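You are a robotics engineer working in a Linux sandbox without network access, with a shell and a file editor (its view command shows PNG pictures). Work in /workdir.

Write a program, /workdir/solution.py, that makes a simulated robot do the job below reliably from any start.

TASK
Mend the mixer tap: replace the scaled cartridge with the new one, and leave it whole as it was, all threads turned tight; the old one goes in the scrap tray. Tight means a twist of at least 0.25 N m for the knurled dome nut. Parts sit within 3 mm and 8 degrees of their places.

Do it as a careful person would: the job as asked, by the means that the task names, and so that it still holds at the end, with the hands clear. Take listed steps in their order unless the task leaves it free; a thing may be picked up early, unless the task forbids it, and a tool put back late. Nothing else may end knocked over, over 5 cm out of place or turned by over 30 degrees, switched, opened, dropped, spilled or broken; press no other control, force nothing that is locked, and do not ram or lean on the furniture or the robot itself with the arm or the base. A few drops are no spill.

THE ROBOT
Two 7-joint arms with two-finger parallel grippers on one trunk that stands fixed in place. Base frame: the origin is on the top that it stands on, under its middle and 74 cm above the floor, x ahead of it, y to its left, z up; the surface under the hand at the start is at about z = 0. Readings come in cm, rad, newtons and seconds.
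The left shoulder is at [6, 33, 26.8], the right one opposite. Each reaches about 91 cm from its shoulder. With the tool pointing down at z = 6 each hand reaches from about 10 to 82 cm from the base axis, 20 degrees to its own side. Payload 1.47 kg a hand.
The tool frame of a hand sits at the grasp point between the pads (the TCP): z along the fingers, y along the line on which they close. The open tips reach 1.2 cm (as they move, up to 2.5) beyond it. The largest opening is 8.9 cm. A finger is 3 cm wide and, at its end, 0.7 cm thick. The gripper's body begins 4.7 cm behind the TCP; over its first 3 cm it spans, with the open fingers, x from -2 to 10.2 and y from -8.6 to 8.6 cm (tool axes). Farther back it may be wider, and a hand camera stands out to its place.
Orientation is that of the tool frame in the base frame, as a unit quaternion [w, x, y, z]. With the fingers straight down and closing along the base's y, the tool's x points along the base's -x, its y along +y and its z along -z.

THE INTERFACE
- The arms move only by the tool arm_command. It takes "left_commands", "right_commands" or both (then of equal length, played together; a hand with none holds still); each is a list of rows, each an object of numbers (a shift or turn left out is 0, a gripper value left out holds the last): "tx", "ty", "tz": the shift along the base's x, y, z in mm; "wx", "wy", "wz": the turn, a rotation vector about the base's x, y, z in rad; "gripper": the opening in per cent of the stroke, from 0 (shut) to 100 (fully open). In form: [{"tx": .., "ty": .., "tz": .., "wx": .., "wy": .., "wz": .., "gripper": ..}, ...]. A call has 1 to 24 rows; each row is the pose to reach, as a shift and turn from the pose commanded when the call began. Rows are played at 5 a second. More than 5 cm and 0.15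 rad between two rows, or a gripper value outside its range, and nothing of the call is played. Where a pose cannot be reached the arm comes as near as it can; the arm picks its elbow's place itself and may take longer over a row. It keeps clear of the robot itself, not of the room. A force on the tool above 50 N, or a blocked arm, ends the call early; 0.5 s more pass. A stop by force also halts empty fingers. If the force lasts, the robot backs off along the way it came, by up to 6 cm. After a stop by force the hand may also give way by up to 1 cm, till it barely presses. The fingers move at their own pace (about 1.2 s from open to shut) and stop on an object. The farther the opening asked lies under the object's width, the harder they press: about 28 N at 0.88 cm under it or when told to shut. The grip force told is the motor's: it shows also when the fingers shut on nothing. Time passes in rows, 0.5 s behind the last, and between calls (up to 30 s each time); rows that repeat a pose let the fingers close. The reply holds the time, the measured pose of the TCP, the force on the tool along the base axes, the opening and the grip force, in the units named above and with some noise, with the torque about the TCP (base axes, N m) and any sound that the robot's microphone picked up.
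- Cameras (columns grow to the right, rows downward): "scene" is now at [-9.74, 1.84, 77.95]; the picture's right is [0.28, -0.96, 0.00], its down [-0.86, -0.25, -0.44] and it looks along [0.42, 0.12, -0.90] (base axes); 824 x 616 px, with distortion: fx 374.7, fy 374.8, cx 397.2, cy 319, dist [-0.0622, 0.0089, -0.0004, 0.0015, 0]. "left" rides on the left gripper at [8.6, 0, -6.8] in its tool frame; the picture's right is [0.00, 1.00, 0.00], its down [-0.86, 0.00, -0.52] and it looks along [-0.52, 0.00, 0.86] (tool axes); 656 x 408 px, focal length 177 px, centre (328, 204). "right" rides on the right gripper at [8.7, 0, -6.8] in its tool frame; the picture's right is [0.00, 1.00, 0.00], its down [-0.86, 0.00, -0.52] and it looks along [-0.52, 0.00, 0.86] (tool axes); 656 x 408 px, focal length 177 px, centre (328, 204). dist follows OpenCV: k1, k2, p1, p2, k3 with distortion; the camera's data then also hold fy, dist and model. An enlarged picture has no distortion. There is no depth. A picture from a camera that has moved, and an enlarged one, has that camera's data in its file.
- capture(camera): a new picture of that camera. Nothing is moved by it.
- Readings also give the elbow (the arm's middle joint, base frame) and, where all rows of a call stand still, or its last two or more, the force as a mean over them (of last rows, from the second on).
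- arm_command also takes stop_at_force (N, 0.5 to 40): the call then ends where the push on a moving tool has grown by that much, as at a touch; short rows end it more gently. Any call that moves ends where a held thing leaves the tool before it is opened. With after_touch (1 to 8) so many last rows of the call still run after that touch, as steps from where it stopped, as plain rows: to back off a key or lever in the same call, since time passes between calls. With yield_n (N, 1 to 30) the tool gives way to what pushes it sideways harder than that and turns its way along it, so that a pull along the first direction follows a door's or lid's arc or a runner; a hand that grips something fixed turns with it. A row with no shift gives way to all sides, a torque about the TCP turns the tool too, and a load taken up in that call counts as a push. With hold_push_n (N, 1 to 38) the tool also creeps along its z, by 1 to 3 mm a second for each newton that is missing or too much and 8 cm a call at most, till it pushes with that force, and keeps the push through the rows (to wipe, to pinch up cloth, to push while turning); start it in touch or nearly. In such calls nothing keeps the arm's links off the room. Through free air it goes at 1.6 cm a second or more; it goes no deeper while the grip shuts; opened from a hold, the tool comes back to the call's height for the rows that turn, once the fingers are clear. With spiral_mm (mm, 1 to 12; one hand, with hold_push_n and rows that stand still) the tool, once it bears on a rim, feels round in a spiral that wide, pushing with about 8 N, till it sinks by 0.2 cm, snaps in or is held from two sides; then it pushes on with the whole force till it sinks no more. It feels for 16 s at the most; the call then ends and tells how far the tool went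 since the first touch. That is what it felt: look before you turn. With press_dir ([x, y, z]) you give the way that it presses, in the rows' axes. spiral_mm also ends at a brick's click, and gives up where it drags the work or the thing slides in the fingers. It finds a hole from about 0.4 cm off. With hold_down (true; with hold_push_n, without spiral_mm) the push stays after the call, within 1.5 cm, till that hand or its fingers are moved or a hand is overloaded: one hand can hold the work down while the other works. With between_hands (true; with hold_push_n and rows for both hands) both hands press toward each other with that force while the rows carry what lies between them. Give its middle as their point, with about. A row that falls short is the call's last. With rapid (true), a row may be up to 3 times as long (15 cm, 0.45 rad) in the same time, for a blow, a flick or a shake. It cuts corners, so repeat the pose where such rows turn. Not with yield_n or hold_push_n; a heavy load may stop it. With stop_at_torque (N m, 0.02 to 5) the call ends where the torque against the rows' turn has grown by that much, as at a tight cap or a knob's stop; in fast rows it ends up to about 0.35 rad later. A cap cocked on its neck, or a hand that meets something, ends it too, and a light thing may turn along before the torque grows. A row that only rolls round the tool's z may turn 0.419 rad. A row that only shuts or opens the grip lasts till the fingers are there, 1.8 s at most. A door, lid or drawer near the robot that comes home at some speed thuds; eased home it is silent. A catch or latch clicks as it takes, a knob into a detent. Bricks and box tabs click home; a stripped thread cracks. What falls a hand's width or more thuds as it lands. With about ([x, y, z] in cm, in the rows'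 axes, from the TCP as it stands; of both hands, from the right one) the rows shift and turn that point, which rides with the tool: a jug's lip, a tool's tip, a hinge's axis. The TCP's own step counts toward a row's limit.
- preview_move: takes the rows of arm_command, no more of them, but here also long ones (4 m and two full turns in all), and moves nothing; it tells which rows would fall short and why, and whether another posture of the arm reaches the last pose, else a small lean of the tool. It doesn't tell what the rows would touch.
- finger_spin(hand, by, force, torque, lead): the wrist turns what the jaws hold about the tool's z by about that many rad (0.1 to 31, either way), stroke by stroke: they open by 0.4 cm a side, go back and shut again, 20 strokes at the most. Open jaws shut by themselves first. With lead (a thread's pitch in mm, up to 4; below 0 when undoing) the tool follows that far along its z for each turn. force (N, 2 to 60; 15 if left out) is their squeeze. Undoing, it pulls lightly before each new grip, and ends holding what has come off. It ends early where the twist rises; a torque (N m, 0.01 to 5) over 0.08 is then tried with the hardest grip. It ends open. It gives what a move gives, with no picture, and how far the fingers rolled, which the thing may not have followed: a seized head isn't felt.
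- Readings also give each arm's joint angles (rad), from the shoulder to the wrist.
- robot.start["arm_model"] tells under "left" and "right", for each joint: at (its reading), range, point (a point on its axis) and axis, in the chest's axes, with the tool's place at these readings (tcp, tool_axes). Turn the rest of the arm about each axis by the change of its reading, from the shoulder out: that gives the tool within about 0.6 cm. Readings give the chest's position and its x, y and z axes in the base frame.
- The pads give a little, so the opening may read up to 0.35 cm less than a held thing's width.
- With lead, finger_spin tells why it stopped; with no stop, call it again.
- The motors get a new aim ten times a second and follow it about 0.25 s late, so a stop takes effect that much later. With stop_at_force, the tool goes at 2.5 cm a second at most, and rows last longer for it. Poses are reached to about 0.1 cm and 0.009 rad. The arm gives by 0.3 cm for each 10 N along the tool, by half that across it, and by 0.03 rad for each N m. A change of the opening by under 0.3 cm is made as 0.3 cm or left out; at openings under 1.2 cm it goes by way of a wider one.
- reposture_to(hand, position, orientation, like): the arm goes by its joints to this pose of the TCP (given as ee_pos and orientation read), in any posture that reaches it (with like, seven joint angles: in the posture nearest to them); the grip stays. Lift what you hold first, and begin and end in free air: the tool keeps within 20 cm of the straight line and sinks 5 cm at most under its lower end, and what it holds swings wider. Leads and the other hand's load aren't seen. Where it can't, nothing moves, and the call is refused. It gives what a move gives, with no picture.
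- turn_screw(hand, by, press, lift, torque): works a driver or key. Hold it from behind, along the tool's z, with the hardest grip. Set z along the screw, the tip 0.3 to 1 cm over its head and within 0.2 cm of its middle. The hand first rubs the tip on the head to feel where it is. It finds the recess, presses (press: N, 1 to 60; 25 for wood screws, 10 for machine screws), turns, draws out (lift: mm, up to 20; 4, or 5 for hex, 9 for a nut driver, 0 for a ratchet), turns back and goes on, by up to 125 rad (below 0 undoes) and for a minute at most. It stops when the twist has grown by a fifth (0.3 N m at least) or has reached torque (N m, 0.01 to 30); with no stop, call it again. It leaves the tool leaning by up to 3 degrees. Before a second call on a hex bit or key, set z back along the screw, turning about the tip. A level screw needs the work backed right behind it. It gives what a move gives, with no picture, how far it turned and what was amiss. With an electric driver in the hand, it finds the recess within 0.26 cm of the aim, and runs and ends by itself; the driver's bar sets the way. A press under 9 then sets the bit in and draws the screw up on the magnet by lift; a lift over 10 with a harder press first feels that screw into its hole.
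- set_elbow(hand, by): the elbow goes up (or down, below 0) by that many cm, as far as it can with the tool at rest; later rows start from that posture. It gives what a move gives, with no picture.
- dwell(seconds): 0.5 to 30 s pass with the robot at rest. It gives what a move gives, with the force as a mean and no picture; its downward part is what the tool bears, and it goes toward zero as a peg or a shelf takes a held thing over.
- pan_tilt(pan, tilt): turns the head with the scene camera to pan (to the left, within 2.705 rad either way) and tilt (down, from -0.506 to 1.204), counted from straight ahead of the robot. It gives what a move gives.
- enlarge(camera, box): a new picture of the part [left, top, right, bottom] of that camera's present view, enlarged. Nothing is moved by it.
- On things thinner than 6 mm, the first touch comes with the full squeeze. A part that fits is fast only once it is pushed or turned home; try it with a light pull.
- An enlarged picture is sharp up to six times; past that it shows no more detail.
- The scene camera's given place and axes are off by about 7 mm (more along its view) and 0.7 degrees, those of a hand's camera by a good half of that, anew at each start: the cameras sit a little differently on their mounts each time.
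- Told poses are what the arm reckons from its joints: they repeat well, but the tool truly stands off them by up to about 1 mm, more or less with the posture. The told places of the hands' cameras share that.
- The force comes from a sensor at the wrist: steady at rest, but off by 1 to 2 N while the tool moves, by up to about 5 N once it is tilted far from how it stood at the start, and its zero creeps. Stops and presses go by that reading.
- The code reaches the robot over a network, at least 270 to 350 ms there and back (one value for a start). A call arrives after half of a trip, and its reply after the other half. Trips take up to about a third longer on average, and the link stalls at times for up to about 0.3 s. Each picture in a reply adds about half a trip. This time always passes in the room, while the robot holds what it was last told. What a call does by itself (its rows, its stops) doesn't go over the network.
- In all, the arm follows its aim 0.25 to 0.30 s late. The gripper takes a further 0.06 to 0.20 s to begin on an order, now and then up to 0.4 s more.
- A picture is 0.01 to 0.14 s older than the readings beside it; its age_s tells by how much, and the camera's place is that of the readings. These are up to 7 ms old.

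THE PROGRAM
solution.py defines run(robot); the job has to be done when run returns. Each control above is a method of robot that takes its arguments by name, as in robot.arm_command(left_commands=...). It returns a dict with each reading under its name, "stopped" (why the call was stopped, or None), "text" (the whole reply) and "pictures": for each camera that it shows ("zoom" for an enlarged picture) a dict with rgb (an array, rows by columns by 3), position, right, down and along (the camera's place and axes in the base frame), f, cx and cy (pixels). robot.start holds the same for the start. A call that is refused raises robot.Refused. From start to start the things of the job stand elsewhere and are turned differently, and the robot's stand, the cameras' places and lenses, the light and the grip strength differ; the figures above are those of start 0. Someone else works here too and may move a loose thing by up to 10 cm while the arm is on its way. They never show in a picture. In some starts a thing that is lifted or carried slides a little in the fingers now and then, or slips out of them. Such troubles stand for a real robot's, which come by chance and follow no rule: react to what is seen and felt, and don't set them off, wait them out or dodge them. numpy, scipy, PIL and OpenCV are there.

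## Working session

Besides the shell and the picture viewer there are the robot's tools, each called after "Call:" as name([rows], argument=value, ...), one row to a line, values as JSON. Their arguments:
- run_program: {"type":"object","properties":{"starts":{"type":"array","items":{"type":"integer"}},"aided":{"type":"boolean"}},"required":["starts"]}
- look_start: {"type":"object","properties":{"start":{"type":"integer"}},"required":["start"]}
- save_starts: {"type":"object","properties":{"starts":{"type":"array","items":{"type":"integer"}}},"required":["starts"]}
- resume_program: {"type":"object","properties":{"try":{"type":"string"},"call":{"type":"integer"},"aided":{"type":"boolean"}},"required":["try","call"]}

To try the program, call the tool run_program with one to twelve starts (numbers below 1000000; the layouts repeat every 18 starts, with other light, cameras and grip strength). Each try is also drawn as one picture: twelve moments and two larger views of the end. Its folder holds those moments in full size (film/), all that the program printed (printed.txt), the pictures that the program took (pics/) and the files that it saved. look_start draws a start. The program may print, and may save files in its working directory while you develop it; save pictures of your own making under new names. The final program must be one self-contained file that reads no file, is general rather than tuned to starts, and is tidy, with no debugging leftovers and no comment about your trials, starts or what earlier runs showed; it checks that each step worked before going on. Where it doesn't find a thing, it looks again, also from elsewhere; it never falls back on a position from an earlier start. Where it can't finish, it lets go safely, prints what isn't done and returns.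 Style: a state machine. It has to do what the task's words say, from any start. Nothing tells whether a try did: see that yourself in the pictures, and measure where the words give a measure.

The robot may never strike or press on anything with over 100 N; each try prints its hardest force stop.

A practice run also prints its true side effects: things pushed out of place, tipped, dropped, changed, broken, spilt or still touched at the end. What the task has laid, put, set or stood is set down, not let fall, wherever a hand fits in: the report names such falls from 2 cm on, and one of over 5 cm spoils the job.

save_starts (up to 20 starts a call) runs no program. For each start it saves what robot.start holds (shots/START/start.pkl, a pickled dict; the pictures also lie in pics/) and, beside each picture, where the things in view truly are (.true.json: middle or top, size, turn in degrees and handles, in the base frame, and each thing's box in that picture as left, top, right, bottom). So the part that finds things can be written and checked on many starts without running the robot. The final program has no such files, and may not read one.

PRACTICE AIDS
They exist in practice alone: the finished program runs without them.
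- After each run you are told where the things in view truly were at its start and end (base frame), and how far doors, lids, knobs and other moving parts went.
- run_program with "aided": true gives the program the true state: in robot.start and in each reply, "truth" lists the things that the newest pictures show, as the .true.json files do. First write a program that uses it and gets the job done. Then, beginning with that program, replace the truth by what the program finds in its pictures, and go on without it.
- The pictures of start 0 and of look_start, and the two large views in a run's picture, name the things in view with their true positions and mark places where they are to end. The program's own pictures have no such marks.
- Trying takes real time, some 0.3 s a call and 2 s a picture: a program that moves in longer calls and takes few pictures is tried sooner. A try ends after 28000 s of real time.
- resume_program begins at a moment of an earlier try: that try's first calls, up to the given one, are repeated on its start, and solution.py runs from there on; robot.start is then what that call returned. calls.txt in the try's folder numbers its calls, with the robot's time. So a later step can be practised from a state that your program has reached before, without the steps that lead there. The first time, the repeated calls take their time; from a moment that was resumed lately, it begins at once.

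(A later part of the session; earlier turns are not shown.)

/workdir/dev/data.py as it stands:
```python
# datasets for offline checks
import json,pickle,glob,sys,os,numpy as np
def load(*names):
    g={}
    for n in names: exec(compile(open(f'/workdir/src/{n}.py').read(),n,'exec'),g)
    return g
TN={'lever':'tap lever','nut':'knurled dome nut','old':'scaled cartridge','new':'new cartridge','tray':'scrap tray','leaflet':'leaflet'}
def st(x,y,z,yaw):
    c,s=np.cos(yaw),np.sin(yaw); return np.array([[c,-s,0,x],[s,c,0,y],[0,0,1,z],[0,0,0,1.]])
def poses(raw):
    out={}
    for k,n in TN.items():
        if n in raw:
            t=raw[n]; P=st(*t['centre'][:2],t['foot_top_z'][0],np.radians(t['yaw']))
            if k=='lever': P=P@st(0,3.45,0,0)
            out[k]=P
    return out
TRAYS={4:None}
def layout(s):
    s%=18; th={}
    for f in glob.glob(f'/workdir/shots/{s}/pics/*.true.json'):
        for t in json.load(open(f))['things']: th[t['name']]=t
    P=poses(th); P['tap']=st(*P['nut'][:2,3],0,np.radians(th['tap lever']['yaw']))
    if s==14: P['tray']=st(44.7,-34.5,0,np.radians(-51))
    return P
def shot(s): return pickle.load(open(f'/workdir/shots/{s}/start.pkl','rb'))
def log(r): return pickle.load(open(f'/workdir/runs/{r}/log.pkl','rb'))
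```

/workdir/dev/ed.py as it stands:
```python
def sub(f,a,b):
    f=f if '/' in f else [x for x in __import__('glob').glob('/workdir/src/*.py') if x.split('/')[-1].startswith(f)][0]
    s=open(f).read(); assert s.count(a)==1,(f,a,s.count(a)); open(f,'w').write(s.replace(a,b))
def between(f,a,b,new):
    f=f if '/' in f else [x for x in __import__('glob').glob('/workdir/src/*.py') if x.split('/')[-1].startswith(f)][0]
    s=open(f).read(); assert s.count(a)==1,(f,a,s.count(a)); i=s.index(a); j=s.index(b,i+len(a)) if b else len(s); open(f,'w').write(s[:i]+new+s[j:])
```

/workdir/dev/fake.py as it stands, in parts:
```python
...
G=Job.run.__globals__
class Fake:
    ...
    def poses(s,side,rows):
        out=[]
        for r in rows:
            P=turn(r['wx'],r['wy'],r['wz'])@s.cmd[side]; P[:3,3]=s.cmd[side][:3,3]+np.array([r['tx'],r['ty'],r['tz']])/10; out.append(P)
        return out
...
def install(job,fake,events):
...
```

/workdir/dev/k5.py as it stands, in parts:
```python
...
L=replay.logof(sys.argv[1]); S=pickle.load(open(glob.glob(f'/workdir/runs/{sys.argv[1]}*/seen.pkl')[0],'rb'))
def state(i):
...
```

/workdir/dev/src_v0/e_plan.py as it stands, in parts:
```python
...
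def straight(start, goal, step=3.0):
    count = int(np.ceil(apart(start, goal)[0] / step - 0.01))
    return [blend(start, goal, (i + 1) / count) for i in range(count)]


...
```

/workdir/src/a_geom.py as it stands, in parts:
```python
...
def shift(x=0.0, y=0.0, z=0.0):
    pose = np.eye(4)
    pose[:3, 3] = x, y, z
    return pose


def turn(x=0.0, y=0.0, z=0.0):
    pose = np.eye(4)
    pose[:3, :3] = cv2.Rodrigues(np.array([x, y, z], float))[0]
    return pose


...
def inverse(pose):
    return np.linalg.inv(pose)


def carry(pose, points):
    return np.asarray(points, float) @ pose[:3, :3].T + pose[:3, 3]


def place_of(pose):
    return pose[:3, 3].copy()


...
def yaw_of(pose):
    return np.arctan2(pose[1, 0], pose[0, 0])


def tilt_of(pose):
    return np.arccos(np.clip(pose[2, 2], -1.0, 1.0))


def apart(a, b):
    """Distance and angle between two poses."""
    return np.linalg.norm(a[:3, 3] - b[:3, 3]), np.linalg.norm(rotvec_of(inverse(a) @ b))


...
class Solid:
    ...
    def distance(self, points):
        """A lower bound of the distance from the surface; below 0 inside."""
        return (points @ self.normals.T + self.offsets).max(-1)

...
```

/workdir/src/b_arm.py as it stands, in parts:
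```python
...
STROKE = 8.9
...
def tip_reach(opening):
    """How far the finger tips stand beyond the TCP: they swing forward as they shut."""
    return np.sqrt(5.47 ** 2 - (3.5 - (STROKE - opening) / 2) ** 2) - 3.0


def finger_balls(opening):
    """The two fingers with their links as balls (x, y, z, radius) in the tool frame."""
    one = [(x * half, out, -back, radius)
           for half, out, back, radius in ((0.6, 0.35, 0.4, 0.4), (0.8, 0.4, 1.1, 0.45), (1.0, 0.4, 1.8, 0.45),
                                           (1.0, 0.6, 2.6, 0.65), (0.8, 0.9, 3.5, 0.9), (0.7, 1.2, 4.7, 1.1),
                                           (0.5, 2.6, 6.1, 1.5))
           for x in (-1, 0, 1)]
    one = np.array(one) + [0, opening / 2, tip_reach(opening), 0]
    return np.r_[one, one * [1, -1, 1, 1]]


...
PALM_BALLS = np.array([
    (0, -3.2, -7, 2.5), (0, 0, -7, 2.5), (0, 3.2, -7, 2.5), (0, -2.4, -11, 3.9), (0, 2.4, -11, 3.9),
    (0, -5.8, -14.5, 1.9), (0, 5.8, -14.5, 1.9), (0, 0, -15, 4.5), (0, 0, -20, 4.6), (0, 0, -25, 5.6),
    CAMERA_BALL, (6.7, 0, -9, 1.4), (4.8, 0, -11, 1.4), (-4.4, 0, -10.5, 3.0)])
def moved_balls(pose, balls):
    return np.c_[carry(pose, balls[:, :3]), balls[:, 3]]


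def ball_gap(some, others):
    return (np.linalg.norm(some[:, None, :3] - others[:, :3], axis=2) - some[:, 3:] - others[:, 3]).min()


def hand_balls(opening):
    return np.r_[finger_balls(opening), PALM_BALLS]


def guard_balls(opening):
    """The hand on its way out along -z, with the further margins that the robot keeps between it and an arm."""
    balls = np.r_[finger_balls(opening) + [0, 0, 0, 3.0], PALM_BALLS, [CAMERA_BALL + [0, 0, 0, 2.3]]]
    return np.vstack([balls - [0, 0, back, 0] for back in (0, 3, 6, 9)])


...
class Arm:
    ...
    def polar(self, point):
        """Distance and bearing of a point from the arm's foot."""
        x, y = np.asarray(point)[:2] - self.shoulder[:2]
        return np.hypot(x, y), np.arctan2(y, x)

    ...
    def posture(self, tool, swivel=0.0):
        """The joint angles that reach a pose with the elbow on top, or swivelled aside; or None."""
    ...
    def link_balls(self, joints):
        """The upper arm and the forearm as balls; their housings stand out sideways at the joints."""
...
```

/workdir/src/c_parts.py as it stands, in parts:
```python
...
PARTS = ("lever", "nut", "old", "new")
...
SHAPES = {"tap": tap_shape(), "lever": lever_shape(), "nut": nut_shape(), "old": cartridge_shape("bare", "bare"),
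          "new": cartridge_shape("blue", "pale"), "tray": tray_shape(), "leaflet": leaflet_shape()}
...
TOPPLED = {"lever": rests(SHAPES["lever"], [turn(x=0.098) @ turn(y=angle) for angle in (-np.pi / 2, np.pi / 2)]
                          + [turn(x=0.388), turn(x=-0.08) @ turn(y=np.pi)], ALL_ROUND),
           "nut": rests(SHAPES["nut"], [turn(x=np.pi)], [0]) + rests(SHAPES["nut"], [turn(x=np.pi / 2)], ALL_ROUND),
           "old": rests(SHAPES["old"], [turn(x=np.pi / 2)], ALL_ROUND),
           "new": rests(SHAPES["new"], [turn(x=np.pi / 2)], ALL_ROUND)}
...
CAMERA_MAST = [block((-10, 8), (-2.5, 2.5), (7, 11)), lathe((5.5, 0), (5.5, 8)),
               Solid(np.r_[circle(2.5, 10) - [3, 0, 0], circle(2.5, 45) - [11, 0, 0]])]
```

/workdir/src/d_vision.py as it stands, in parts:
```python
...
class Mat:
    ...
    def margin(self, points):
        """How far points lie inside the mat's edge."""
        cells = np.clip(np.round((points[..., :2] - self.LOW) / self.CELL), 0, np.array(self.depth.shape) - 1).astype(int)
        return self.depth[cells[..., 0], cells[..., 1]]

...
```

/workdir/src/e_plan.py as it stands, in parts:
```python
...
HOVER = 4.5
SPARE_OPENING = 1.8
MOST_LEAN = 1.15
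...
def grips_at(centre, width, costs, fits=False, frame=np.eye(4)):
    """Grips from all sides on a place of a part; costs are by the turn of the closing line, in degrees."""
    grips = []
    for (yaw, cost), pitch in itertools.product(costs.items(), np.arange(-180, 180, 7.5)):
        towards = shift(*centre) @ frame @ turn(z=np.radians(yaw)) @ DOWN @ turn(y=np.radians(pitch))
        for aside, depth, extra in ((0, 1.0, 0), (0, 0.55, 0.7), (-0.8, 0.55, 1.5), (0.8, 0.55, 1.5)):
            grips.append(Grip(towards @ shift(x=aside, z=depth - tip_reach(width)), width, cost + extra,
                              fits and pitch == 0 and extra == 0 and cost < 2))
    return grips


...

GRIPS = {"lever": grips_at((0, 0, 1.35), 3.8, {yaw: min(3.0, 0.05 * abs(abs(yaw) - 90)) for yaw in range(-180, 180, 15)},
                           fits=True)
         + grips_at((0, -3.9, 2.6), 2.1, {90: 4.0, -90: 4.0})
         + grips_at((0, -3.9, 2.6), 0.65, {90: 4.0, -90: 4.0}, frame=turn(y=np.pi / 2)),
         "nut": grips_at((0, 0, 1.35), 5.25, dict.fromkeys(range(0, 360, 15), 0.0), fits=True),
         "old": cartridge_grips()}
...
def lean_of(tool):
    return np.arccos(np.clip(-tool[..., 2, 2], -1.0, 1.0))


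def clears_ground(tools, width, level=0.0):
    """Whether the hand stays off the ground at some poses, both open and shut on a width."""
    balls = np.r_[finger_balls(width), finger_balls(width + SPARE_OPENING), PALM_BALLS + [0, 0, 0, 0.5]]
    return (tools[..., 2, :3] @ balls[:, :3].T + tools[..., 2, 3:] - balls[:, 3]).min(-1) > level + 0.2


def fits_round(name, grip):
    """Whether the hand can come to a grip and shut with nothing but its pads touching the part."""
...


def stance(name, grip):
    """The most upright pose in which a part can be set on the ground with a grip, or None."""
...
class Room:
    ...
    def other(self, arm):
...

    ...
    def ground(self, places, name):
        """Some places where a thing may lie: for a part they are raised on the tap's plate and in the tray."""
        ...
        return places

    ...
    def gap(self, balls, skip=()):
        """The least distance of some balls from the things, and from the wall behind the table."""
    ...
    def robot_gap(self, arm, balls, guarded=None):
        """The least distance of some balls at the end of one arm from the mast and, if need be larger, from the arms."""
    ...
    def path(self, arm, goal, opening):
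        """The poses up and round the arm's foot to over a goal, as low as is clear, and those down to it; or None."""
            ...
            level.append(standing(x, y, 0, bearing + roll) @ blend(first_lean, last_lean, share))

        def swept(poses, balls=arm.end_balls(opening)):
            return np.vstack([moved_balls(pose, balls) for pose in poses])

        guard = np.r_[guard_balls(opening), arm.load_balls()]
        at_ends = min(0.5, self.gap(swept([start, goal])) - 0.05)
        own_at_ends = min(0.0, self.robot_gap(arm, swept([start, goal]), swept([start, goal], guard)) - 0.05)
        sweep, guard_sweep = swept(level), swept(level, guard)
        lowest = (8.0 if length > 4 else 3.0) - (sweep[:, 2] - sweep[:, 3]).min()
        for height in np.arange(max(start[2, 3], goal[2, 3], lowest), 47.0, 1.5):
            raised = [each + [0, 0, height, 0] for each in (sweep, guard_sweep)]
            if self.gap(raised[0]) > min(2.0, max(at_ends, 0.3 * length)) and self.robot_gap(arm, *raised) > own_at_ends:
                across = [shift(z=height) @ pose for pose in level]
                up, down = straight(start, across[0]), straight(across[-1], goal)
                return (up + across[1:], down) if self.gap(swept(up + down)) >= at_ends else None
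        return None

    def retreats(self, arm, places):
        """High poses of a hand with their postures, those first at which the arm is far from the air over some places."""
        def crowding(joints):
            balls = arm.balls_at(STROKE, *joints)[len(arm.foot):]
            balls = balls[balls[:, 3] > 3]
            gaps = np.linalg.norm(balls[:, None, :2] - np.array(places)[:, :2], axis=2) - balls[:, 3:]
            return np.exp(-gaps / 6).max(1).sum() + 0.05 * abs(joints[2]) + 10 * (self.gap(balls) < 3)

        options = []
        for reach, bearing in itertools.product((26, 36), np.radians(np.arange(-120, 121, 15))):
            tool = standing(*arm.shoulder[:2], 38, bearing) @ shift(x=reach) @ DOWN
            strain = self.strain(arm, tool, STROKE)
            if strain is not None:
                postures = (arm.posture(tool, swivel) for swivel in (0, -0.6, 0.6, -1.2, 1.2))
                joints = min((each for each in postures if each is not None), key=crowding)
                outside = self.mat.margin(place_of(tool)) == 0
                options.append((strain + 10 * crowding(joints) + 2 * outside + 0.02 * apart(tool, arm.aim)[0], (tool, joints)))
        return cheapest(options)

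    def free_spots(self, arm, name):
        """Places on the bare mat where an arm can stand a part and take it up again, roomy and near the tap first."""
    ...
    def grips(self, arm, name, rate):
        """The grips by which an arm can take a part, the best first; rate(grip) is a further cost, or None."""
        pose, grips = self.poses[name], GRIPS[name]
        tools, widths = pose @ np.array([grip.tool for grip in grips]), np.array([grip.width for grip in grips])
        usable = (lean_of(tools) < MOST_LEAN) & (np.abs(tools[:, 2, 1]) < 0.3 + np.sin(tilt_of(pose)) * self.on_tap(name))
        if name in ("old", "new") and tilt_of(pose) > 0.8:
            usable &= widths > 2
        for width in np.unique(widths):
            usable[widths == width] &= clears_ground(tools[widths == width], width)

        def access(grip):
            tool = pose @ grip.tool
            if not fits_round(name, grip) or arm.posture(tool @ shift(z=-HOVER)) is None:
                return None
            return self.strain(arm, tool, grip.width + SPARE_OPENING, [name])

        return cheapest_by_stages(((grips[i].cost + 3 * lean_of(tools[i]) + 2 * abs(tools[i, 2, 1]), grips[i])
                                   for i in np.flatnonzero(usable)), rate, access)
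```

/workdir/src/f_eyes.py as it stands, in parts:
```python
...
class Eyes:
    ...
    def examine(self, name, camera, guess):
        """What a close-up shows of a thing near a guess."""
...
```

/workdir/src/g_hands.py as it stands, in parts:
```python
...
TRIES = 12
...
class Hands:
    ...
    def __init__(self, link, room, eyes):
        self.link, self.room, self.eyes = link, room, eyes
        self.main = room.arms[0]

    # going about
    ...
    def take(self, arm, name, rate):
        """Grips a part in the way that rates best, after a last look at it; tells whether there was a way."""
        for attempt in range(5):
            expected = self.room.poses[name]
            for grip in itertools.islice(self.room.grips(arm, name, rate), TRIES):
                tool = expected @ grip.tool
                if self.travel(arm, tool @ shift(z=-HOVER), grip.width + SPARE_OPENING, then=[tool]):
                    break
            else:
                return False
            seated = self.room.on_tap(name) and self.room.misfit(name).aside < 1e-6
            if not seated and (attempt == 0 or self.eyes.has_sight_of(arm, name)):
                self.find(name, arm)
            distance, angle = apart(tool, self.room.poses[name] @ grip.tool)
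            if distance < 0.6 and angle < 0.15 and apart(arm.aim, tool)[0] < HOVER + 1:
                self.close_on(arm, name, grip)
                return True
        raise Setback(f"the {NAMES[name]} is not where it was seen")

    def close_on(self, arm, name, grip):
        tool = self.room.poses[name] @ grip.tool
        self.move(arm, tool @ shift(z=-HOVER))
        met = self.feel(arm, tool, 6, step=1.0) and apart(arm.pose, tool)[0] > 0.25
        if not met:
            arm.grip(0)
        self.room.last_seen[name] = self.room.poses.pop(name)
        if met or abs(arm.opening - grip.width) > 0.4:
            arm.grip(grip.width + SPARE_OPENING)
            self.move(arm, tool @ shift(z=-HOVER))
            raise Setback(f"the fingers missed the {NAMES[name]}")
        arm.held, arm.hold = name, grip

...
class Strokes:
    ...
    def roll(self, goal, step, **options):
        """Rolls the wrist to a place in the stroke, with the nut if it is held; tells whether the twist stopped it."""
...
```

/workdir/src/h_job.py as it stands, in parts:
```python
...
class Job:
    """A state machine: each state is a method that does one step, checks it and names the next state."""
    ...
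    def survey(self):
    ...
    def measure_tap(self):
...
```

View /workdir/dev/m.png

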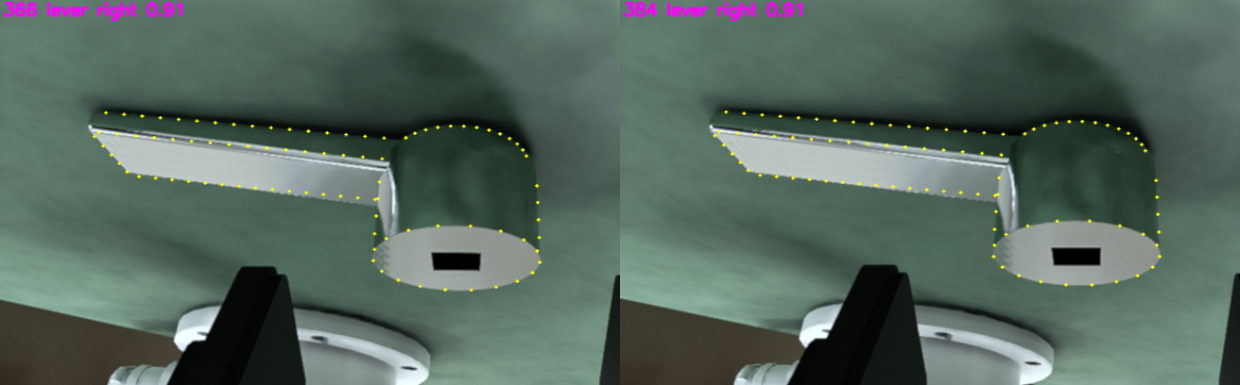

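```bash
cd /workdir/dev; cat > why.py <<'E'
# why.py RUN idx name : reasons for which grips on a part are ruled out, in the state after the examine at idx
import sys
from k5 import *
def reasons(room,arm,name):
    pose=room.poses[name]; C=Counter(); best=[]
    for g in GRIPS[name]:
        tool=pose@g.tool
        if lean_of(tool)>MOST_LEAN or abs(tool[2,1])>0.3: continue
        if name in('old','new') and tilt_of(pose)>.8 and g.width<2: continue
        if not clears_ground(tool,g.width): C['ground']+=1; continue
        if not fits_round(name,g): C['round']+=1; continue
        if stance(name,g) is None: C['stance']+=1; continue
        o=g.width+SPARE_OPENING
        fingers,palm=moved_balls(tool,finger_balls(o)),moved_balls(tool,PALM_BALLS)
        gf,gp=room.gap(fingers,[name]),room.gap(palm)-.5
        own=room.robot_gap(arm,np.r_[fingers,palm],moved_balls(tool,guard_balls(o))); own0=room.robot_gap(arm,np.r_[fingers,palm])
        j=arm.posture(tool); j2=arm.posture(tool@shift(z=-HOVER))
        why=[k for k,b in dict(fing=gf<.2,palm=gp<.2,own=own<-.8,ik=j is None or j2 is None,link=j is not None and room.gap(arm.link_balls(j))<.5).items() if b]
        if not why and room.path(arm,tool@shift(z=-HOVER),STROKE) is None: why=['path']
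        C['+'.join(why) or 'OK']+=1
        if len(why)<=1: best.append((why,round(np.degrees(lean_of(tool))),round(arm.roll(tool),1),round(gf,1),round(gp,1),round(own,1),round(own0,1)))
    return dict(C),best
if __name__=='__main__':
    i=int(sys.argv[2]); kind,args,room,eyes,pic=state(i); n,c,g=args
    room.poses[n]=eyes.examine(n,c,g).pose
    print({k:(place_of(p),round(np.degrees(yaw_of(p)))) for k,p in room.poses.items()})
    for arm in room.arms:
        print(arm.side,place_of(arm.pose),arm.polar(carry(room.poses[n],SHAPES[n].middle)))
        o=room.other(arm); keep=o.balls; o.balls=lambda o=o:o.foot
        C,b=reasons(room,arm,n); print(C); print(b[:12]); o.balls=keep
E
python why.py 026_start3 215; python why.py 026_start7 252; python why.py 026_start18 312
```

```text
{'tray': (array([ 29.07, -13.96,   0.  ]), 93), 'tap': (array([22.97, 15.03, -0.  ]), 0), 'leaflet': (array([52.8 ,  4.79,  0.31]), -69), 'lever': (array([34.54,  4.35,  0.04]), -9), 'nut': (array([ 43.9 , -24.99,   0.09]), -30), 'old': (array([ 29.17, -14.21,   0.41]), 40), 'new': (array([18.13, 25.06,  1.6 ]), -146)}
right [22.32 26.66 21.98] (61.710961300825765, 1.4012306473259875)
{'ground': 48, 'palm': 34, 'palm+own': 15, 'own': 32, 'own+ik': 15}
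[(['palm'], 40, -2.1, 1.5, -4.1, 1.2, 4.2), (['palm'], 32, -2.2, 1.3, -4.3, 1.4, 4.4), (['palm'], 32, -2.2, 1.2, -4.4, 1.7, 4.7), (['palm'], 32, -2.2, 1.7, -4.0, 1.1, 4.1), (['palm'], 25, -2.2, 1.5, -4.0, 1.4, 4.4), (['palm'], 25, -2.2, 1.3, -4.2, 1.6, 4.6), (['palm'], 25, -2.3, 1.9, -3.6, 1.0, 4.0), (['palm'], 25, -2.2, 1.0, -4.7, 2.3, 5.3), (['palm'], 18, -2.3, 1.6, -3.5, 1.4, 3.6), (['palm'], 18, -2.3, 1.6, -3.6, 1.6, 3.8), (['palm'], 18, -2.3, 2.2, -2.9, 0.9, 3.1), (['palm'], 18, -2.3, 1.3, -4.3, 2.3, 4.5)]
left [24.36 51.41 38.01] (11.628514100430179, -0.4611165559003877)
{'ground': 48, 'palm': 8, 'palm+ik': 26, 'palm+own+ik': 15, 'own+ik': 47}
[(['palm'], 40, -0.1, 1.5, -4.1, 1.2, 4.2), (['palm'], 32, -0.1, 1.3, -4.3, 1.4, 4.4), (['palm'], 32, -0.1, 1.2, -4.4, 1.7, 4.7), (['palm'], 32, -0.1, 1.7, -4.0, 1.1, 4.1), (['palm'], 25, -0.1, 1.5, -4.0, 1.4, 4.4), (['palm'], 25, -0.1, 1.3, -4.2, 1.6, 4.6), (['palm'], 25, -0.1, 1.9, -3.6, 1.0, 4.0), (['palm'], 25, -0.1, 1.0, -4.7, 2.3, 5.3)]
{'tray': (array([23.88, -0.31,  0.02]), 160), 'tap': (array([33.87, 22.72, -0.  ]), -45), 'leaflet': (array([56.24, 12.95,  0.15]), -118), 'lever': (array([44.87, 27.06,  2.7 ]), -166), 'nut': (array([39.43, 29.95,  0.05]), 0), 'old': (array([23.63, -0.4 ,  0.41]), -151), 'new': (array([13.64, 27.59,  1.43]), -169)}
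right [ 40.72 -23.68  37.98] (64.29445172968346, 1.4456342912913827)
{'ground': 180, 'own+ik': 46, 'own': 45, 'palm+own+link': 1}
[(['own'], 31, 3.1, 5.8, 3.5, -5.2, -2.2), (['own'], 25, 3.1, 5.8, 3.6, -5.2, -2.5), (['own'], 25, 3.1, 6.0, 3.8, -5.8, -2.9), (['own'], 19, 3.1, 6.0, 3.8, -5.8, -3.2), (['own'], 19, 3.1, 6.0, 3.9, -6.4, -3.7), (['own'], 31, -3.1, 3.7, 2.4, -3.5, -0.5), (['own'], 25, -3.1, 3.7, 2.4, -3.5, -0.5), (['own'], 25, -3.1, 4.1, 2.6, -3.8, -0.8), (['own'], 19, -3.1, 4.1, 2.6, -3.8, -0.8), (['own'], 19, -3.1, 4.6, 2.7, -4.2, -1.2), (['own'], 18, -0.2, 6.0, 3.6, -9.0, -9.0), (['own'], 18, -0.2, 6.0, 3.8, -9.6, -9.6)]
left [24.22 36.92 21.97] (8.324531235939954, -0.26851462742984794)
{'ground': 180, 'own+ik': 86, 'own': 5, 'palm+own+ik': 1}
[(['own'], 38, -0.8, 3.4, 2.0, -3.4, -0.4), (['own'], 49, -2.2, 6.0, 1.8, -5.3, -2.3), (['own'], 38, 2.3, 3.4, 2.0, -3.4, -0.4), (['own'], 45, 2.3, 3.1, 2.4, -3.4, -0.4), (['own'], 52, 2.3, 2.9, 0.9, -3.4, -0.4)]
{'tray': (array([ 18.99, -10.04,  -0.01]), 115), 'new': (array([12.96,  9.14,  0.01]), 13), 'tap': (array([18.06, 25.11, -0.  ]), 0), 'leaflet': (array([39.85, 37.54,  0.01]), -75), 'lever': (array([28.87,  1.66, -0.02]), 115), 'nut': (array([30.01, 13.05,  0.06]), 120), 'old': (array([20.81, 22.41,  2.73]), 97)}
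right [29.29 25.43 22.  ] (58.704574390200925, 1.2582801632951126)
{'ground': 25, 'round': 87, 'fing+palm+own': 16, 'fing+palm': 9, 'fing': 5, 'fing+ik': 1, 'fing+palm+ik': 1}
[(['fing'], 20, 2.0, -0.5, 0.4, 4.1, 6.4), (['fing'], 27, 2.1, -0.4, 1.3, 5.0, 7.3), (['fing'], 34, 2.1, -0.3, 1.8, 6.1, 8.4), (['fing'], 27, -1.1, -0.4, 1.1, 6.8, 9.8), (['fing'], 20, -1.1, -0.5, 0.4, 6.7, 9.1)]
left [18.94 55.54 38.03] (20.70173660204871, -0.5118154442833872)
{'ground': 25, 'round': 87, 'fing+palm+own+ik': 14, 'fing+palm+ik': 8, 'fing+ik': 4, 'fing+palm': 2, 'fing': 2, 'fing+palm+own': 2}
[(['fing'], 27, 0.3, -0.4, 1.1, 6.8, 9.8), (['fing'], 20, 0.3, -0.5, 0.4, 6.7, 9.1)]
```

```bash
cd /workdir/dev; nproc; cat > mc.py <<'E'
# mc.py name count : share of dropped poses for which some arm has a grip
import sys
from fake import *
from multiprocessing import Pool
def setup(n):
    fake=Fake(n); fake.width=0; job=Job(fake); install(job,fake,{}); G['print']=lambda *a:None
    job.survey(); job.measure_tap(); return job,fake
def sample(job,name,rng,kinds=None):
    room=job.room; tap=place_of(room.poses['tap'])
    end={'old':place_of(room.poses['tray']),'new':place_of(room.poses['new'])}.get(name)
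    if end is None: end=job.spot
    while True:
        p=tap+rng.uniform()*(end-tap)+np.r_[rng.normal(size=2)*6,0]
        rests=kinds or TOPPLED[name]; R=rests[rng.integers(len(rests))]
        if name=='nut' and rng.uniform()<.6: R=rests[0]
        P=shift(*room.ground([p],name)[0])@turn(z=rng.uniform(0,6.28))@R
        b=moved_balls(P,SHAPES[name].balls); b2=b+[0,0,.05,0]
        if room.gap(b2,PARTS[:3]+(name,))>0 and min(ball_gap(b,a.foot) for a in room.arms)>0 and min((s.distance(b[:,:3])).min() for s in CAMERA_MAST)>0 and room.mat.margin(p)>1: return P
def has(room,arm,name):
    def rate(grip):
        pose=stance(name,grip); return None if pose is None else 8*tilt_of(pose)+4*carry(pose,SHAPES[name].middle)[2]
    o=room.other(arm); o.balls=lambda o=o:o.foot
    try:
        g=next(iter(room.grips(arm,name,rate)),None)
        return g and (round(np.degrees(tilt_of(stance(name,g)))),g.width)
    finally: del o.balls
def one(a):
    n,name,count=a; job,fake=setup(n); room=job.room; job.spot=room.free_spots(job.arm,'lever')[0]; rng=np.random.default_rng(n); out=[]
    for k in ('lever','nut','old'): room.poses.pop(k)
    keep=dict(room.poses)
    for _ in range(count):
        room.poses=dict(keep); P=sample(job,name,rng); room.poses[name]=P
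        r=has(room,job.arm,name); r2=None if r else has(room,room.other(job.arm),name)
        m=carry(P,SHAPES[name].middle)
        out.append((n,round(np.degrees(tilt_of(P))),r,r2,round(min(a.polar(m)[0] for a in room.arms),1),carry(inverse(room.poses['tap']),m).round(1),round(room.gap(np.r_[m,0][None],['tap',name],20),1),P))
    return out
if __name__=='__main__':
    for name in sys.argv[1].split(','):
        with Pool(4) as p: R=sum(p.map(one,[(n,name,int(sys.argv[2])) for n in range(18)]),[])
        pickle.dump(R,open(f'mc_{name}.pkl','wb'))
        print(name,len(R),'main',sum(bool(r[2]) for r in R),'other',sum(bool(r[3]) for r in R),'none',sum(not(r[2] or r[3]) for r in R))
        print(sorted(Counter((r[1],(r[2] or r[3])[0]//15*15,(r[2] or r[3])[1]) for r in R if r[2] or r[3]).items()))
        print([(r[0],r[1],r[4],tuple(r[5][:2]),r[6]) for r in R if not(r[2] or r[3])][:int(sys.argv[3]) if len(sys.argv)>3 else 14])
E
time OMP_NUM_THREADS=1 OPENBLAS_NUM_THREADS=1 python mc.py new,lever,nut 6
```

```text
2multiprocessing.pool.RemoteTraceback: 
"""
Traceback (most recent call last):
  File "/workdir/dev/mc.py", line 35, in one
    out.append((n,round(np.degrees(tilt_of(P))),r,r2,round(min(a.polar(m)[0] for a in room.arms),1),carry(inverse(room.poses['tap']),m).round(1),round(room.gap(np.r_[m,0][None],['tap',name],20),1),P))
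                                                                                                                                                       ~~~~~~~~^^^^^^^^^^^^^^^^^^^^^^^^^^^^^^^^^^
TypeError: Room.gap() takes from 2 to 3 positional arguments but 4 were given
"""

The above exception was the direct cause of the following exception:

Traceback (most recent call last):
  File "/workdir/dev/mc.py", line 39, in <module>
    with Pool(4) as p: R=sum(p.map(one,[(n,name,int(sys.argv[2])) for n in range(18)]),[])
                             ~~~~~^^^^^^^^^^^^^^^^^^^^^^^^^^^^^^^^^^^^^^^^^^^^^^^^^^^^
TypeError: Room.gap() takes from 2 to 3 positional arguments but 4 were given

real	0m23.298s
user	0m41.612s
sys	0m0.295s
```

```bash
cd /workdir/dev; sed -i "s/round(room.gap(np.r_\[m,0\]\[None\],\['tap',name\],20),1)/round(room.gap(np.r_[m,0][None],['tap',name]),1)/; s/Pool(4)/Pool(2)/" mc.py; cat > q1.py <<'E'
import sys; sys.argv=['x','026_start9']
from k5 import *
for i in (366,384,403,421):
    kind,args,room,eyes,pic=state(i); n,c,g=args; P=eyes.examine(n,c,g).pose
    r=[e[2] for e in L[i:i+4] if e[2].get('stopped')][0]
    T=shift(*r['right_ee_pos']); T[:3,:3]=Rotation.from_quat(np.roll(r['right_orientation'],-1)).as_matrix()
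    o=5.6
    b=moved_balls(inverse(P)@T,finger_balls(o)); 
    cs=np.array([(x,s*(o/2+y),tip_reach(o),0) for x in(-1.5,1.5) for s in(-1,1) for y in(0,.4,.7)])
    b2=moved_balls(inverse(P)@T,cs)
    print(SHAPES['lever'].gap(b[:,:3],b[:,3]),[round(SHAPES['lever'].gap(x[None,:3],x[None,3]),2) for x in b2],moved_balls(T,cs)[:,2].min(), (moved_balls(T,hand_balls(o))@[0,0,1,-1]).min())
E
python q1.py
```

```text
0.5625424535679386 [1.15, 1.51, 1.7, 1.22, 1.58, 1.87, 0.31, 0.31, 0.31, 1.25, 1.6, 1.89] 0.40224829602140977 0.8230808586855621
0.5416145649360915 [1.16, 1.53, 1.67, 1.19, 1.56, 1.84, 0.32, 0.32, 0.33, 1.24, 1.59, 1.87] 0.3823524244880723 0.8004274006570887
0.5351781033672209 [1.15, 1.52, 1.67, 1.17, 1.55, 1.83, 0.35, 0.36, 0.36, 1.25, 1.6, 1.88] 0.3875161016947759 0.8086226303820382
0.54356935086202 [1.15, 1.51, 1.68, 1.22, 1.58, 1.87, 0.3, 0.3, 0.3, 1.25, 1.6, 1.89] 0.38467079664961945 0.8053117416841994
```

```bash
cd /workdir/dev; cat ed.py; python - <<'E'
from ed import *
sub('b',"""           for half, out, back, radius in ((0.6, 0.35, 0.4, 0.4), (0.8, 0.4, 1.1, 0.45), (1.0, 0.4, 1.8, 0.45),
                                           (1.0, 0.6, 2.6, 0.65), (0.8, 0.9, 3.5, 0.9), (0.7, 1.2, 4.7, 1.1),
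                                           (0.5, 2.6, 6.1, 1.5))
""","""           for half, out, back, radius in ((1.3, 0.2, 0.2, 0.22), (0.7, 0.35, 0.4, 0.4), (1.1, 0.4, 1.1, 0.45),
                                           (1.1, 0.4, 1.8, 0.45), (1.0, 0.6, 2.6, 0.65), (0.8, 0.9, 3.5, 0.9),
                                           (0.7, 1.2, 4.7, 1.1), (0.5, 2.6, 6.1, 1.5))
""")
sub('e',"""        if name in ("old", "new") and tilt_of(pose) > 0.8:
            usable &= widths > 2
""","")
E
cat > q1.py <<'E'
from vis import *
for n in ('lever','nut','old'):
    C=Counter()
    for g in GRIPS[n]:
        if g.square:
            coming = [moved_balls(shift(z=-back), hand_balls(g.width + SPARE_OPENING)) for back in (0, 1.2, 2.4, 3.6)]
            b=moved_balls(g.tool,np.vstack(coming)); c=moved_balls(g.tool,finger_balls(g.width+.4))
            print(n,round(np.degrees(yaw_of(g.tool))),round(SHAPES[n].gap(b[:,:3],b[:,3]),2),round(SHAPES[n].gap(c[:,:3],c[:,3]),2),end=' | ')
            if n=='nut': break
    print()
E
python q1.py;  time OMP_NUM_THREADS=1 OPENBLAS_NUM_THREADS=1 python mc.py new,lever,nut 6
```

```text
def sub(f,a,b):
    f=f if '/' in f else [x for x in __import__('glob').glob('/workdir/src/*.py') if x.split('/')[-1].startswith(f)][0]
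    s=open(f).read(); assert s.count(a)==1,(f,a,s.count(a)); open(f,'w').write(s.replace(a,b))
def between(f,a,b,new):
    f=f if '/' in f else [x for x in __import__('glob').glob('/workdir/src/*.py') if x.split('/')[-1].startswith(f)][0]
    s=open(f).read(); assert s.count(a)==1,(f,a,s.count(a)); i=s.index(a); j=s.index(b,i+len(a)) if b else len(s); open(f,'w').write(s[:i]+new+s[j:])
lever -120 0.69 0.13 | lever -105 0.87 0.17 | lever -90 0.86 0.16 | lever -75 0.87 0.17 | lever -60 0.69 0.13 | lever 60 0.69 0.13 | lever 75 0.87 0.17 | lever 90 0.86 0.16 | lever 105 0.87 0.17 | lever 120 0.69 0.13 | 
nut 0 0.85 0.15 | 
old 90 0.49 0.15 | old -90 0.49 0.15 | old 0 0.49 0.15 | old 180 0.49 0.15 | 
new 108 main 80 other 10 none 18
[((90, 0, 1.0), 39), ((90, 15, 1.0), 9), ((90, 15, 3.5), 2), ((90, 30, 1.0), 15), ((90, 30, 3.5), 6), ((90, 45, 1.0), 5), ((90, 45, 3.5), 5), ((90, 60, 1.0), 1), ((90, 60, 3.5), 5), ((90, 75, 3.5), 3)]
[(0, 90, 22.1, (3.3, -7.9), 6.0), (1, 90, 24.2, (-3.2, -8.1), 3.9), (2, 90, 31.8, (1.3, -10.9), 6.0), (2, 90, 28.6, (-0.4, -8.1), 6.0), (3, 90, 12.7, (-7.7, 9.2), 6.0), (3, 90, 11.2, (-7.1, 12.7), 6.0), (4, 90, 32.5, (5.0, -7.2), 3.9), (4, 90, 24.5, (-3.1, -7.4), 6.0), (5, 90, 14.5, (-2.7, -15.3), 6.0), (5, 90, 17.5, (-0.8, -11.3), 6.0), (5, 90, 17.0, (-0.1, -16.4), 6.0), (8, 90, 31.7, (3.4, -3.9), 6.0), (8, 90, 28.4, (0.5, -5.6), 6.0), (10, 90, 34.3, (-2.5, -10.1), 6.0)]
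lever 108 main 103 other 1 none 4
[((22, 0, 3.8), 21), ((22, 15, 3.8), 1), ((90, 15, 0.65), 31), ((90, 30, 0.65), 18), ((90, 30, 3.8), 2), ((90, 45, 3.8), 1), ((90, 60, 3.8), 2), ((175, 60, 3.8), 2), ((175, 75, 3.8), 15), ((175, 90, 3.8), 1), ((175, 105, 3.8), 10)]
[(6, 90, 26.7, (-0.7, -11.4), 6.0), (12, 90, 27.5, (-4.0, -3.8), 6.0), (13, 90, 32.2, (5.0, -5.2), 6.0), (15, 90, 27.3, (3.4, 2.1), 6.0)]
nut 108 main 101 other 1 none 6
[((90, 0, 5.25), 24), ((90, 15, 5.25), 14), ((90, 30, 5.25), 2), ((90, 45, 5.25), 1), ((180, 75, 5.25), 49), ((180, 90, 5.25), 10), ((180, 105, 5.25), 2)]
[(2, 90, 11.8, (-7.4, 7.2), 6.0), (3, 90, 36.0, (4.0, -11.2), 6.0), (11, 90, 31.3, (3.1, 4.6), 6.0), (15, 90, 26.3, (4.1, -9.1), 6.0), (15, 90, 27.2, (4.6, -12.4), 4.4), (17, 90, 30.4, (-8.0, -7.1), 6.0)]
real	2m55.270s
user	5m33.001s
sys	0m0.999s
```

```bash
cd /workdir; grep -n "1.3, 0.2, 0.2" src/b_arm.py; grep -n "widths > 2" src/e_plan.py
cd dev; python - <<'E'
from ed import *
sub('e',"""GRIPS = {"lever": grips_at((0, 0, 1.35), 3.8, {yaw: min(3.0, 0.05 * abs(abs(yaw) - 90)) for yaw in range(-180, 180, 15)},
                           fits=True)
""","""GRIPS = {"lever": grips_at((0, 0, 1.35), 3.8, {side + yaw: 0.05 * abs(yaw) for side in (-90, 90)
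                                              for yaw in range(-30, 31, 15)}, fits=True)
""")
sub('e',"fits and pitch == 0 and extra == 0 and cost < 2))","fits and pitch == 0 and extra == 0))")
between('e',"""        sweep, guard_sweep = swept(level), swept(level, guard)
""","""    def retreats(""","""        sweep = swept(level)
        lowest = (8.0 if length > 4 else 3.0) - (sweep[:, 2] - sweep[:, 3]).min()
        slope = np.linspace(start[2, 3], goal[2, 3], len(level))
        for height in np.arange(max(slope.min(), lowest), 47.0, 1.5):
            across = [shift(z=max(height, z)) @ pose for z, pose in zip(slope, level)]
            sweep = swept(across)
            if (self.gap(sweep) > min(2.0, max(at_ends, 0.3 * length))
                    and self.robot_gap(arm, sweep, swept(across, guard)) > own_at_ends):
                up, down = straight(start, across[0]), straight(across[-1], goal)
                return (up + across[1:], down) if self.gap(swept(up + down)) >= at_ends else None
        return None

""")
E
sed -n '/def path/,/def retreats/p' ../src/e_plan.py
```

```text
18:           for half, out, back, radius in ((1.3, 0.2, 0.2, 0.22), (0.7, 0.35, 0.4, 0.4), (1.1, 0.4, 1.1, 0.45),
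    def path(self, arm, goal, opening):
        """The poses up and round the arm's foot to over a goal, as low as is clear, and those down to it; or None."""
        start, ends = arm.aim, []
        for tool, near in ((start, -arm.sense * arm.reading("joint angles")[6]), (goal, 0.0)):
            reach, bearing = arm.polar(tool[:3, 3])
            roll = near + wrapped(yaw_of(tool) - bearing - near)
            ends.append((np.array([reach, bearing, roll]), inverse(standing(*tool[:3, 3], yaw_of(tool))) @ tool))
        (first, first_lean), (last, last_lean) = ends
        length = np.hypot(last[0] - first[0], (last[1] - first[1]) * max(first[0], last[0]))
        angle = abs(last[1:].sum() - first[1:].sum()) + apart(first_lean, last_lean)[1]
        level = []
        for share in np.linspace(0, 1, 2 + int(max(length / 3.0, angle / 0.13))):
            reach, bearing, roll = first + share * (last - first)
            x, y = arm.shoulder[:2] + reach * np.array([np.cos(bearing), np.sin(bearing)])
            level.append(standing(x, y, 0, bearing + roll) @ blend(first_lean, last_lean, share))

        def swept(poses, balls=arm.end_balls(opening)):
            return np.vstack([moved_balls(pose, balls) for pose in poses])

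        guard = np.r_[guard_balls(opening), arm.load_balls()]
        at_ends = min(0.5, self.gap(swept([start, goal])) - 0.05)
        own_at_ends = min(0.0, self.robot_gap(arm, swept([start, goal]), swept([start, goal], guard)) - 0.05)
        sweep = swept(level)
        lowest = (8.0 if length > 4 else 3.0) - (sweep[:, 2] - sweep[:, 3]).min()
        slope = np.linspace(start[2, 3], goal[2, 3], len(level))
        for height in np.arange(max(slope.min(), lowest), 47.0, 1.5):
            across = [shift(z=max(height, z)) @ pose for z, pose in zip(slope, level)]
            sweep = swept(across)
            if (self.gap(sweep) > min(2.0, max(at_ends, 0.3 * length))
                    and self.robot_gap(arm, sweep, swept(across, guard)) > own_at_ends):
                up, down = straight(start, across[0]), straight(across[-1], goal)
                return (up + across[1:], down) if self.gap(swept(up + down)) >= at_ends else None
        return None

    def retreats(self, arm, places):
```

```bash
cd /workdir/dev; python - <<'E'
from ed import *
sub('e',"""        for share in np.linspace(0, 1, 2 + int(max(length / 3.0, angle / 0.13))):
""","""        for share in np.linspace(0, 1, 2 + int(max(length / 3.0, abs(goal - start)[2, 3] / 3.0, angle / 0.13))):
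""")
sub('e',"np.arange(max(slope.min(), lowest), 47.0, 1.5)","np.arange(max(min(slope.max(), 24.0), lowest), 47.0, 1.5)")
# widths and misses
sub('g',"""        self.main = room.arms[0]
""","""        self.main, self.missed = room.arms[0], []
""")
sub('g',"""            for grip in itertools.islice(self.room.grips(arm, name, rate), TRIES):
                tool = expected @ grip.tool
""","""            grips = (grip for grip in self.room.grips(arm, name, rate) if grip.square or self.untried(expected @ grip.tool))
            for grip in itertools.islice(grips, TRIES):
                tool = expected @ grip.tool
""")
sub('g',"""    def close_on(self, arm, name, grip):
""","""    def untried(self, tool):
        return all(distance > 1.0 or angle > 0.3 for distance, angle in (apart(tool, each) for each in self.missed))

    def close_on(self, arm, name, grip):
""")
sub('g',"""        if met or abs(arm.opening - grip.width) > 0.4:
""","""        if met or not -0.4 < arm.opening - grip.width < 0.6:
            self.missed.append(tool)
""")
E
grep -n "left the tool\|hold.width\|grip.width" ../src/g_hands.py | head -30; (time OMP_NUM_THREADS=1 python fake.py 0 1 2 3 4 5 6 7 8 > f1.txt) 2>&1 | grep real & OMP_NUM_THREADS=1 python fake.py 9 10 11 12 13 14 15 16 17 > f2.txt; wait; cat f1.txt f2.txt | cut -c1-260
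```

```text
21:        if arm.held and (arm.opening < arm.hold.width - 0.55 or "left the tool" in (stopped or "")):
174:                if self.travel(arm, tool @ shift(z=-HOVER), grip.width + SPARE_OPENING, then=[tool]):
197:        if met or not -0.4 < arm.opening - grip.width < 0.6:
199:            arm.grip(grip.width + SPARE_OPENING)
real	1m12.707s
0 right idle [18.99 55.51 38.  ] [ 0.32 -1.11 -0.6 ] sim 222s cpu 10s {'short': 0, 'shots': 8, 'puts': 7, 'range1 1.4': -1.6, 'range-1 1.4': -1.6} ['The dome nut withstands 0.50 N m.', 'The tap is mended.'] []
1 left idle [ 32. -33.  38.] [ 0.   -0.71  0.  ] sim 244s cpu 8s {'short': 0, 'shots': 8, 'puts': 8, 'range1 5.0': 0.1, 'range-1 5.0': 0.1} ['The dome nut withstands 0.50 N m.', 'The tap is mended.'] []
2 right idle [28.52 46.01 38.  ] [ 0.84 -1.1  -0.6 ] sim 220s cpu 8s {'short': 0, 'shots': 8, 'puts': 7, 'range1 4.8': -0.0, 'range-1 4.8': -0.0} ['The dome nut withstands 0.50 N m.', 'The tap is mended.'] []
3 right idle [24.39 51.37 38.  ] [ 0.58 -1.11 -0.6 ] sim 228s cpu 6s {'short': 0, 'shots': 8, 'puts': 7, 'range1 5.0': 0.1, 'range-1 5.0': 0.1} ['The dome nut withstands 0.50 N m.', 'The tap is mended.'] []
4 left idle [ 32.   -32.99  38.  ] [ 0.   -0.71  0.  ] sim 250s cpu 7s {'short': 0, 'shots': 8, 'puts': 8, 'range1 5.0': 0.1, 'range-1 5.0': 0.1} ['The dome nut withstands 0.50 N m.', 'The tap is mended.'] []
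5 right idle [40.77 23.67 38.  ] [ 0.26 -0.38  0.  ] sim 220s cpu 13s {'short': 0, 'shots': 8, 'puts': 7, 'range1 4.8': -0.0, 'range-1 4.8': -0.0} ['The dome nut withstands 0.50 N m.', 'The tap is mended.'] []
6 right idle [31.99 33.   38.  ] [-0.   -0.71  0.  ] sim 230s cpu 7s {'short': 0, 'shots': 8, 'puts': 7, 'range1 5.0': -0.3, 'range-1 5.0': -0.3} ['The dome nut withstands 0.50 N m.', 'The tap is mended.'] []
7 left idle [ 40.77 -23.67  38.  ] [ 1.09 -0.49 -0.6 ] sim 223s cpu 7s {'short': 0, 'shots': 8, 'puts': 7, 'range1 5.0': 0.1, 'range-1 5.0': 0.1} ['The dome nut withstands 0.50 N m.', 'The tap is mended.'] []
8 left idle [ 31.99 -33.    38.  ] [ 0.   -0.71  0.  ] sim 225s cpu 6s {'short': 0, 'shots': 8, 'puts': 7, 'range1 5.0': 0.1, 'range-1 5.0': 0.1} ['The dome nut withstands 0.50 N m.', 'The tap is mended.'] []
9 right idle [40.77 23.65 38.  ] [ 0.26 -0.38  0.  ] sim 219s cpu 7s {'short': 0, 'shots': 8, 'puts': 7, 'range1 5.0': -0.1, 'range-1 5.0': -0.1} ['The dome nut withstands 0.50 N m.', 'The tap is mended.'] []
10 right idle [28.52 46.   38.  ] [ 0.83 -1.1  -0.6 ] sim 218s cpu 7s {'short': 0, 'shots': 8, 'puts': 7, 'range1 4.8': 0.0, 'range-1 4.8': 0.0} ['The dome nut withstands 0.50 N m.', 'The tap is mended.'] []
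11 right idle [40.75 23.67 38.  ] [ 0.26 -0.38  0.  ] sim 214s cpu 7s {'short': 0, 'shots': 8, 'puts': 7, 'range1 5.0': -0.1, 'range-1 5.0': -0.1} ['The dome nut withstands 0.50 N m.', 'The tap is mended.'] []
12 right idle [31.13 39.74 38.  ] [ 1.11 -1.11 -0.6 ] sim 222s cpu 26s {'short': 0, 'shots': 8, 'puts': 7, 'range1 4.8': 0.0, 'range-1 4.8': 0.0} ['The dome nut withstands 0.50 N m.', 'The tap is mended.'] []
13 right idle [31.11 26.26 38.  ] [ 0.26 -0.71  0.  ] sim 260s cpu 7s {'short': 0, 'shots': 8, 'puts': 8, 'range1 5.0': -0.3, 'range-1 5.0': -0.3} ['The dome nut withstands 0.50 N m.', 'The tap is mended.'] []
14 right idle [40.77 23.69 38.  ] [ 0.26 -0.38  0.  ] sim 245s cpu 7s {'short': 0, 'shots': 8, 'puts': 8, 'range1 5.0': 0.1, 'range-1 5.0': 0.1} ['The dome nut withstands 0.50 N m.', 'The tap is mended.'] []
15 right idle [24.38 51.38 38.  ] [ 0.58 -1.11 -0.6 ] sim 239s cpu 7s {'short': 0, 'shots': 8, 'puts': 7, 'range1 5.0': 0.1, 'range-1 5.0': 0.1} ['The dome nut withstands 0.50 N m.', 'The tap is mended.'] []
16 right idle [28.51 46.   38.  ] [ 0.84 -1.11 -0.6 ] sim 223s cpu 9s {'short': 0, 'shots': 8, 'puts': 7, 'range1 5.0': -0.1, 'range-1 5.0': -0.1} ['The dome nut withstands 0.50 N m.', 'The tap is mended.'] []
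17 left idle [ 19.   -55.52  38.  ] [ 0.32 -1.11 -0.6 ] sim 220s cpu 6s {'short': 0, 'shots': 8, 'puts': 7, 'range1 5.0': -0.5, 'range-1 5.0': -0.5} ['The dome nut withstands 0.50 N m.', 'The tap is mended.'] []
```

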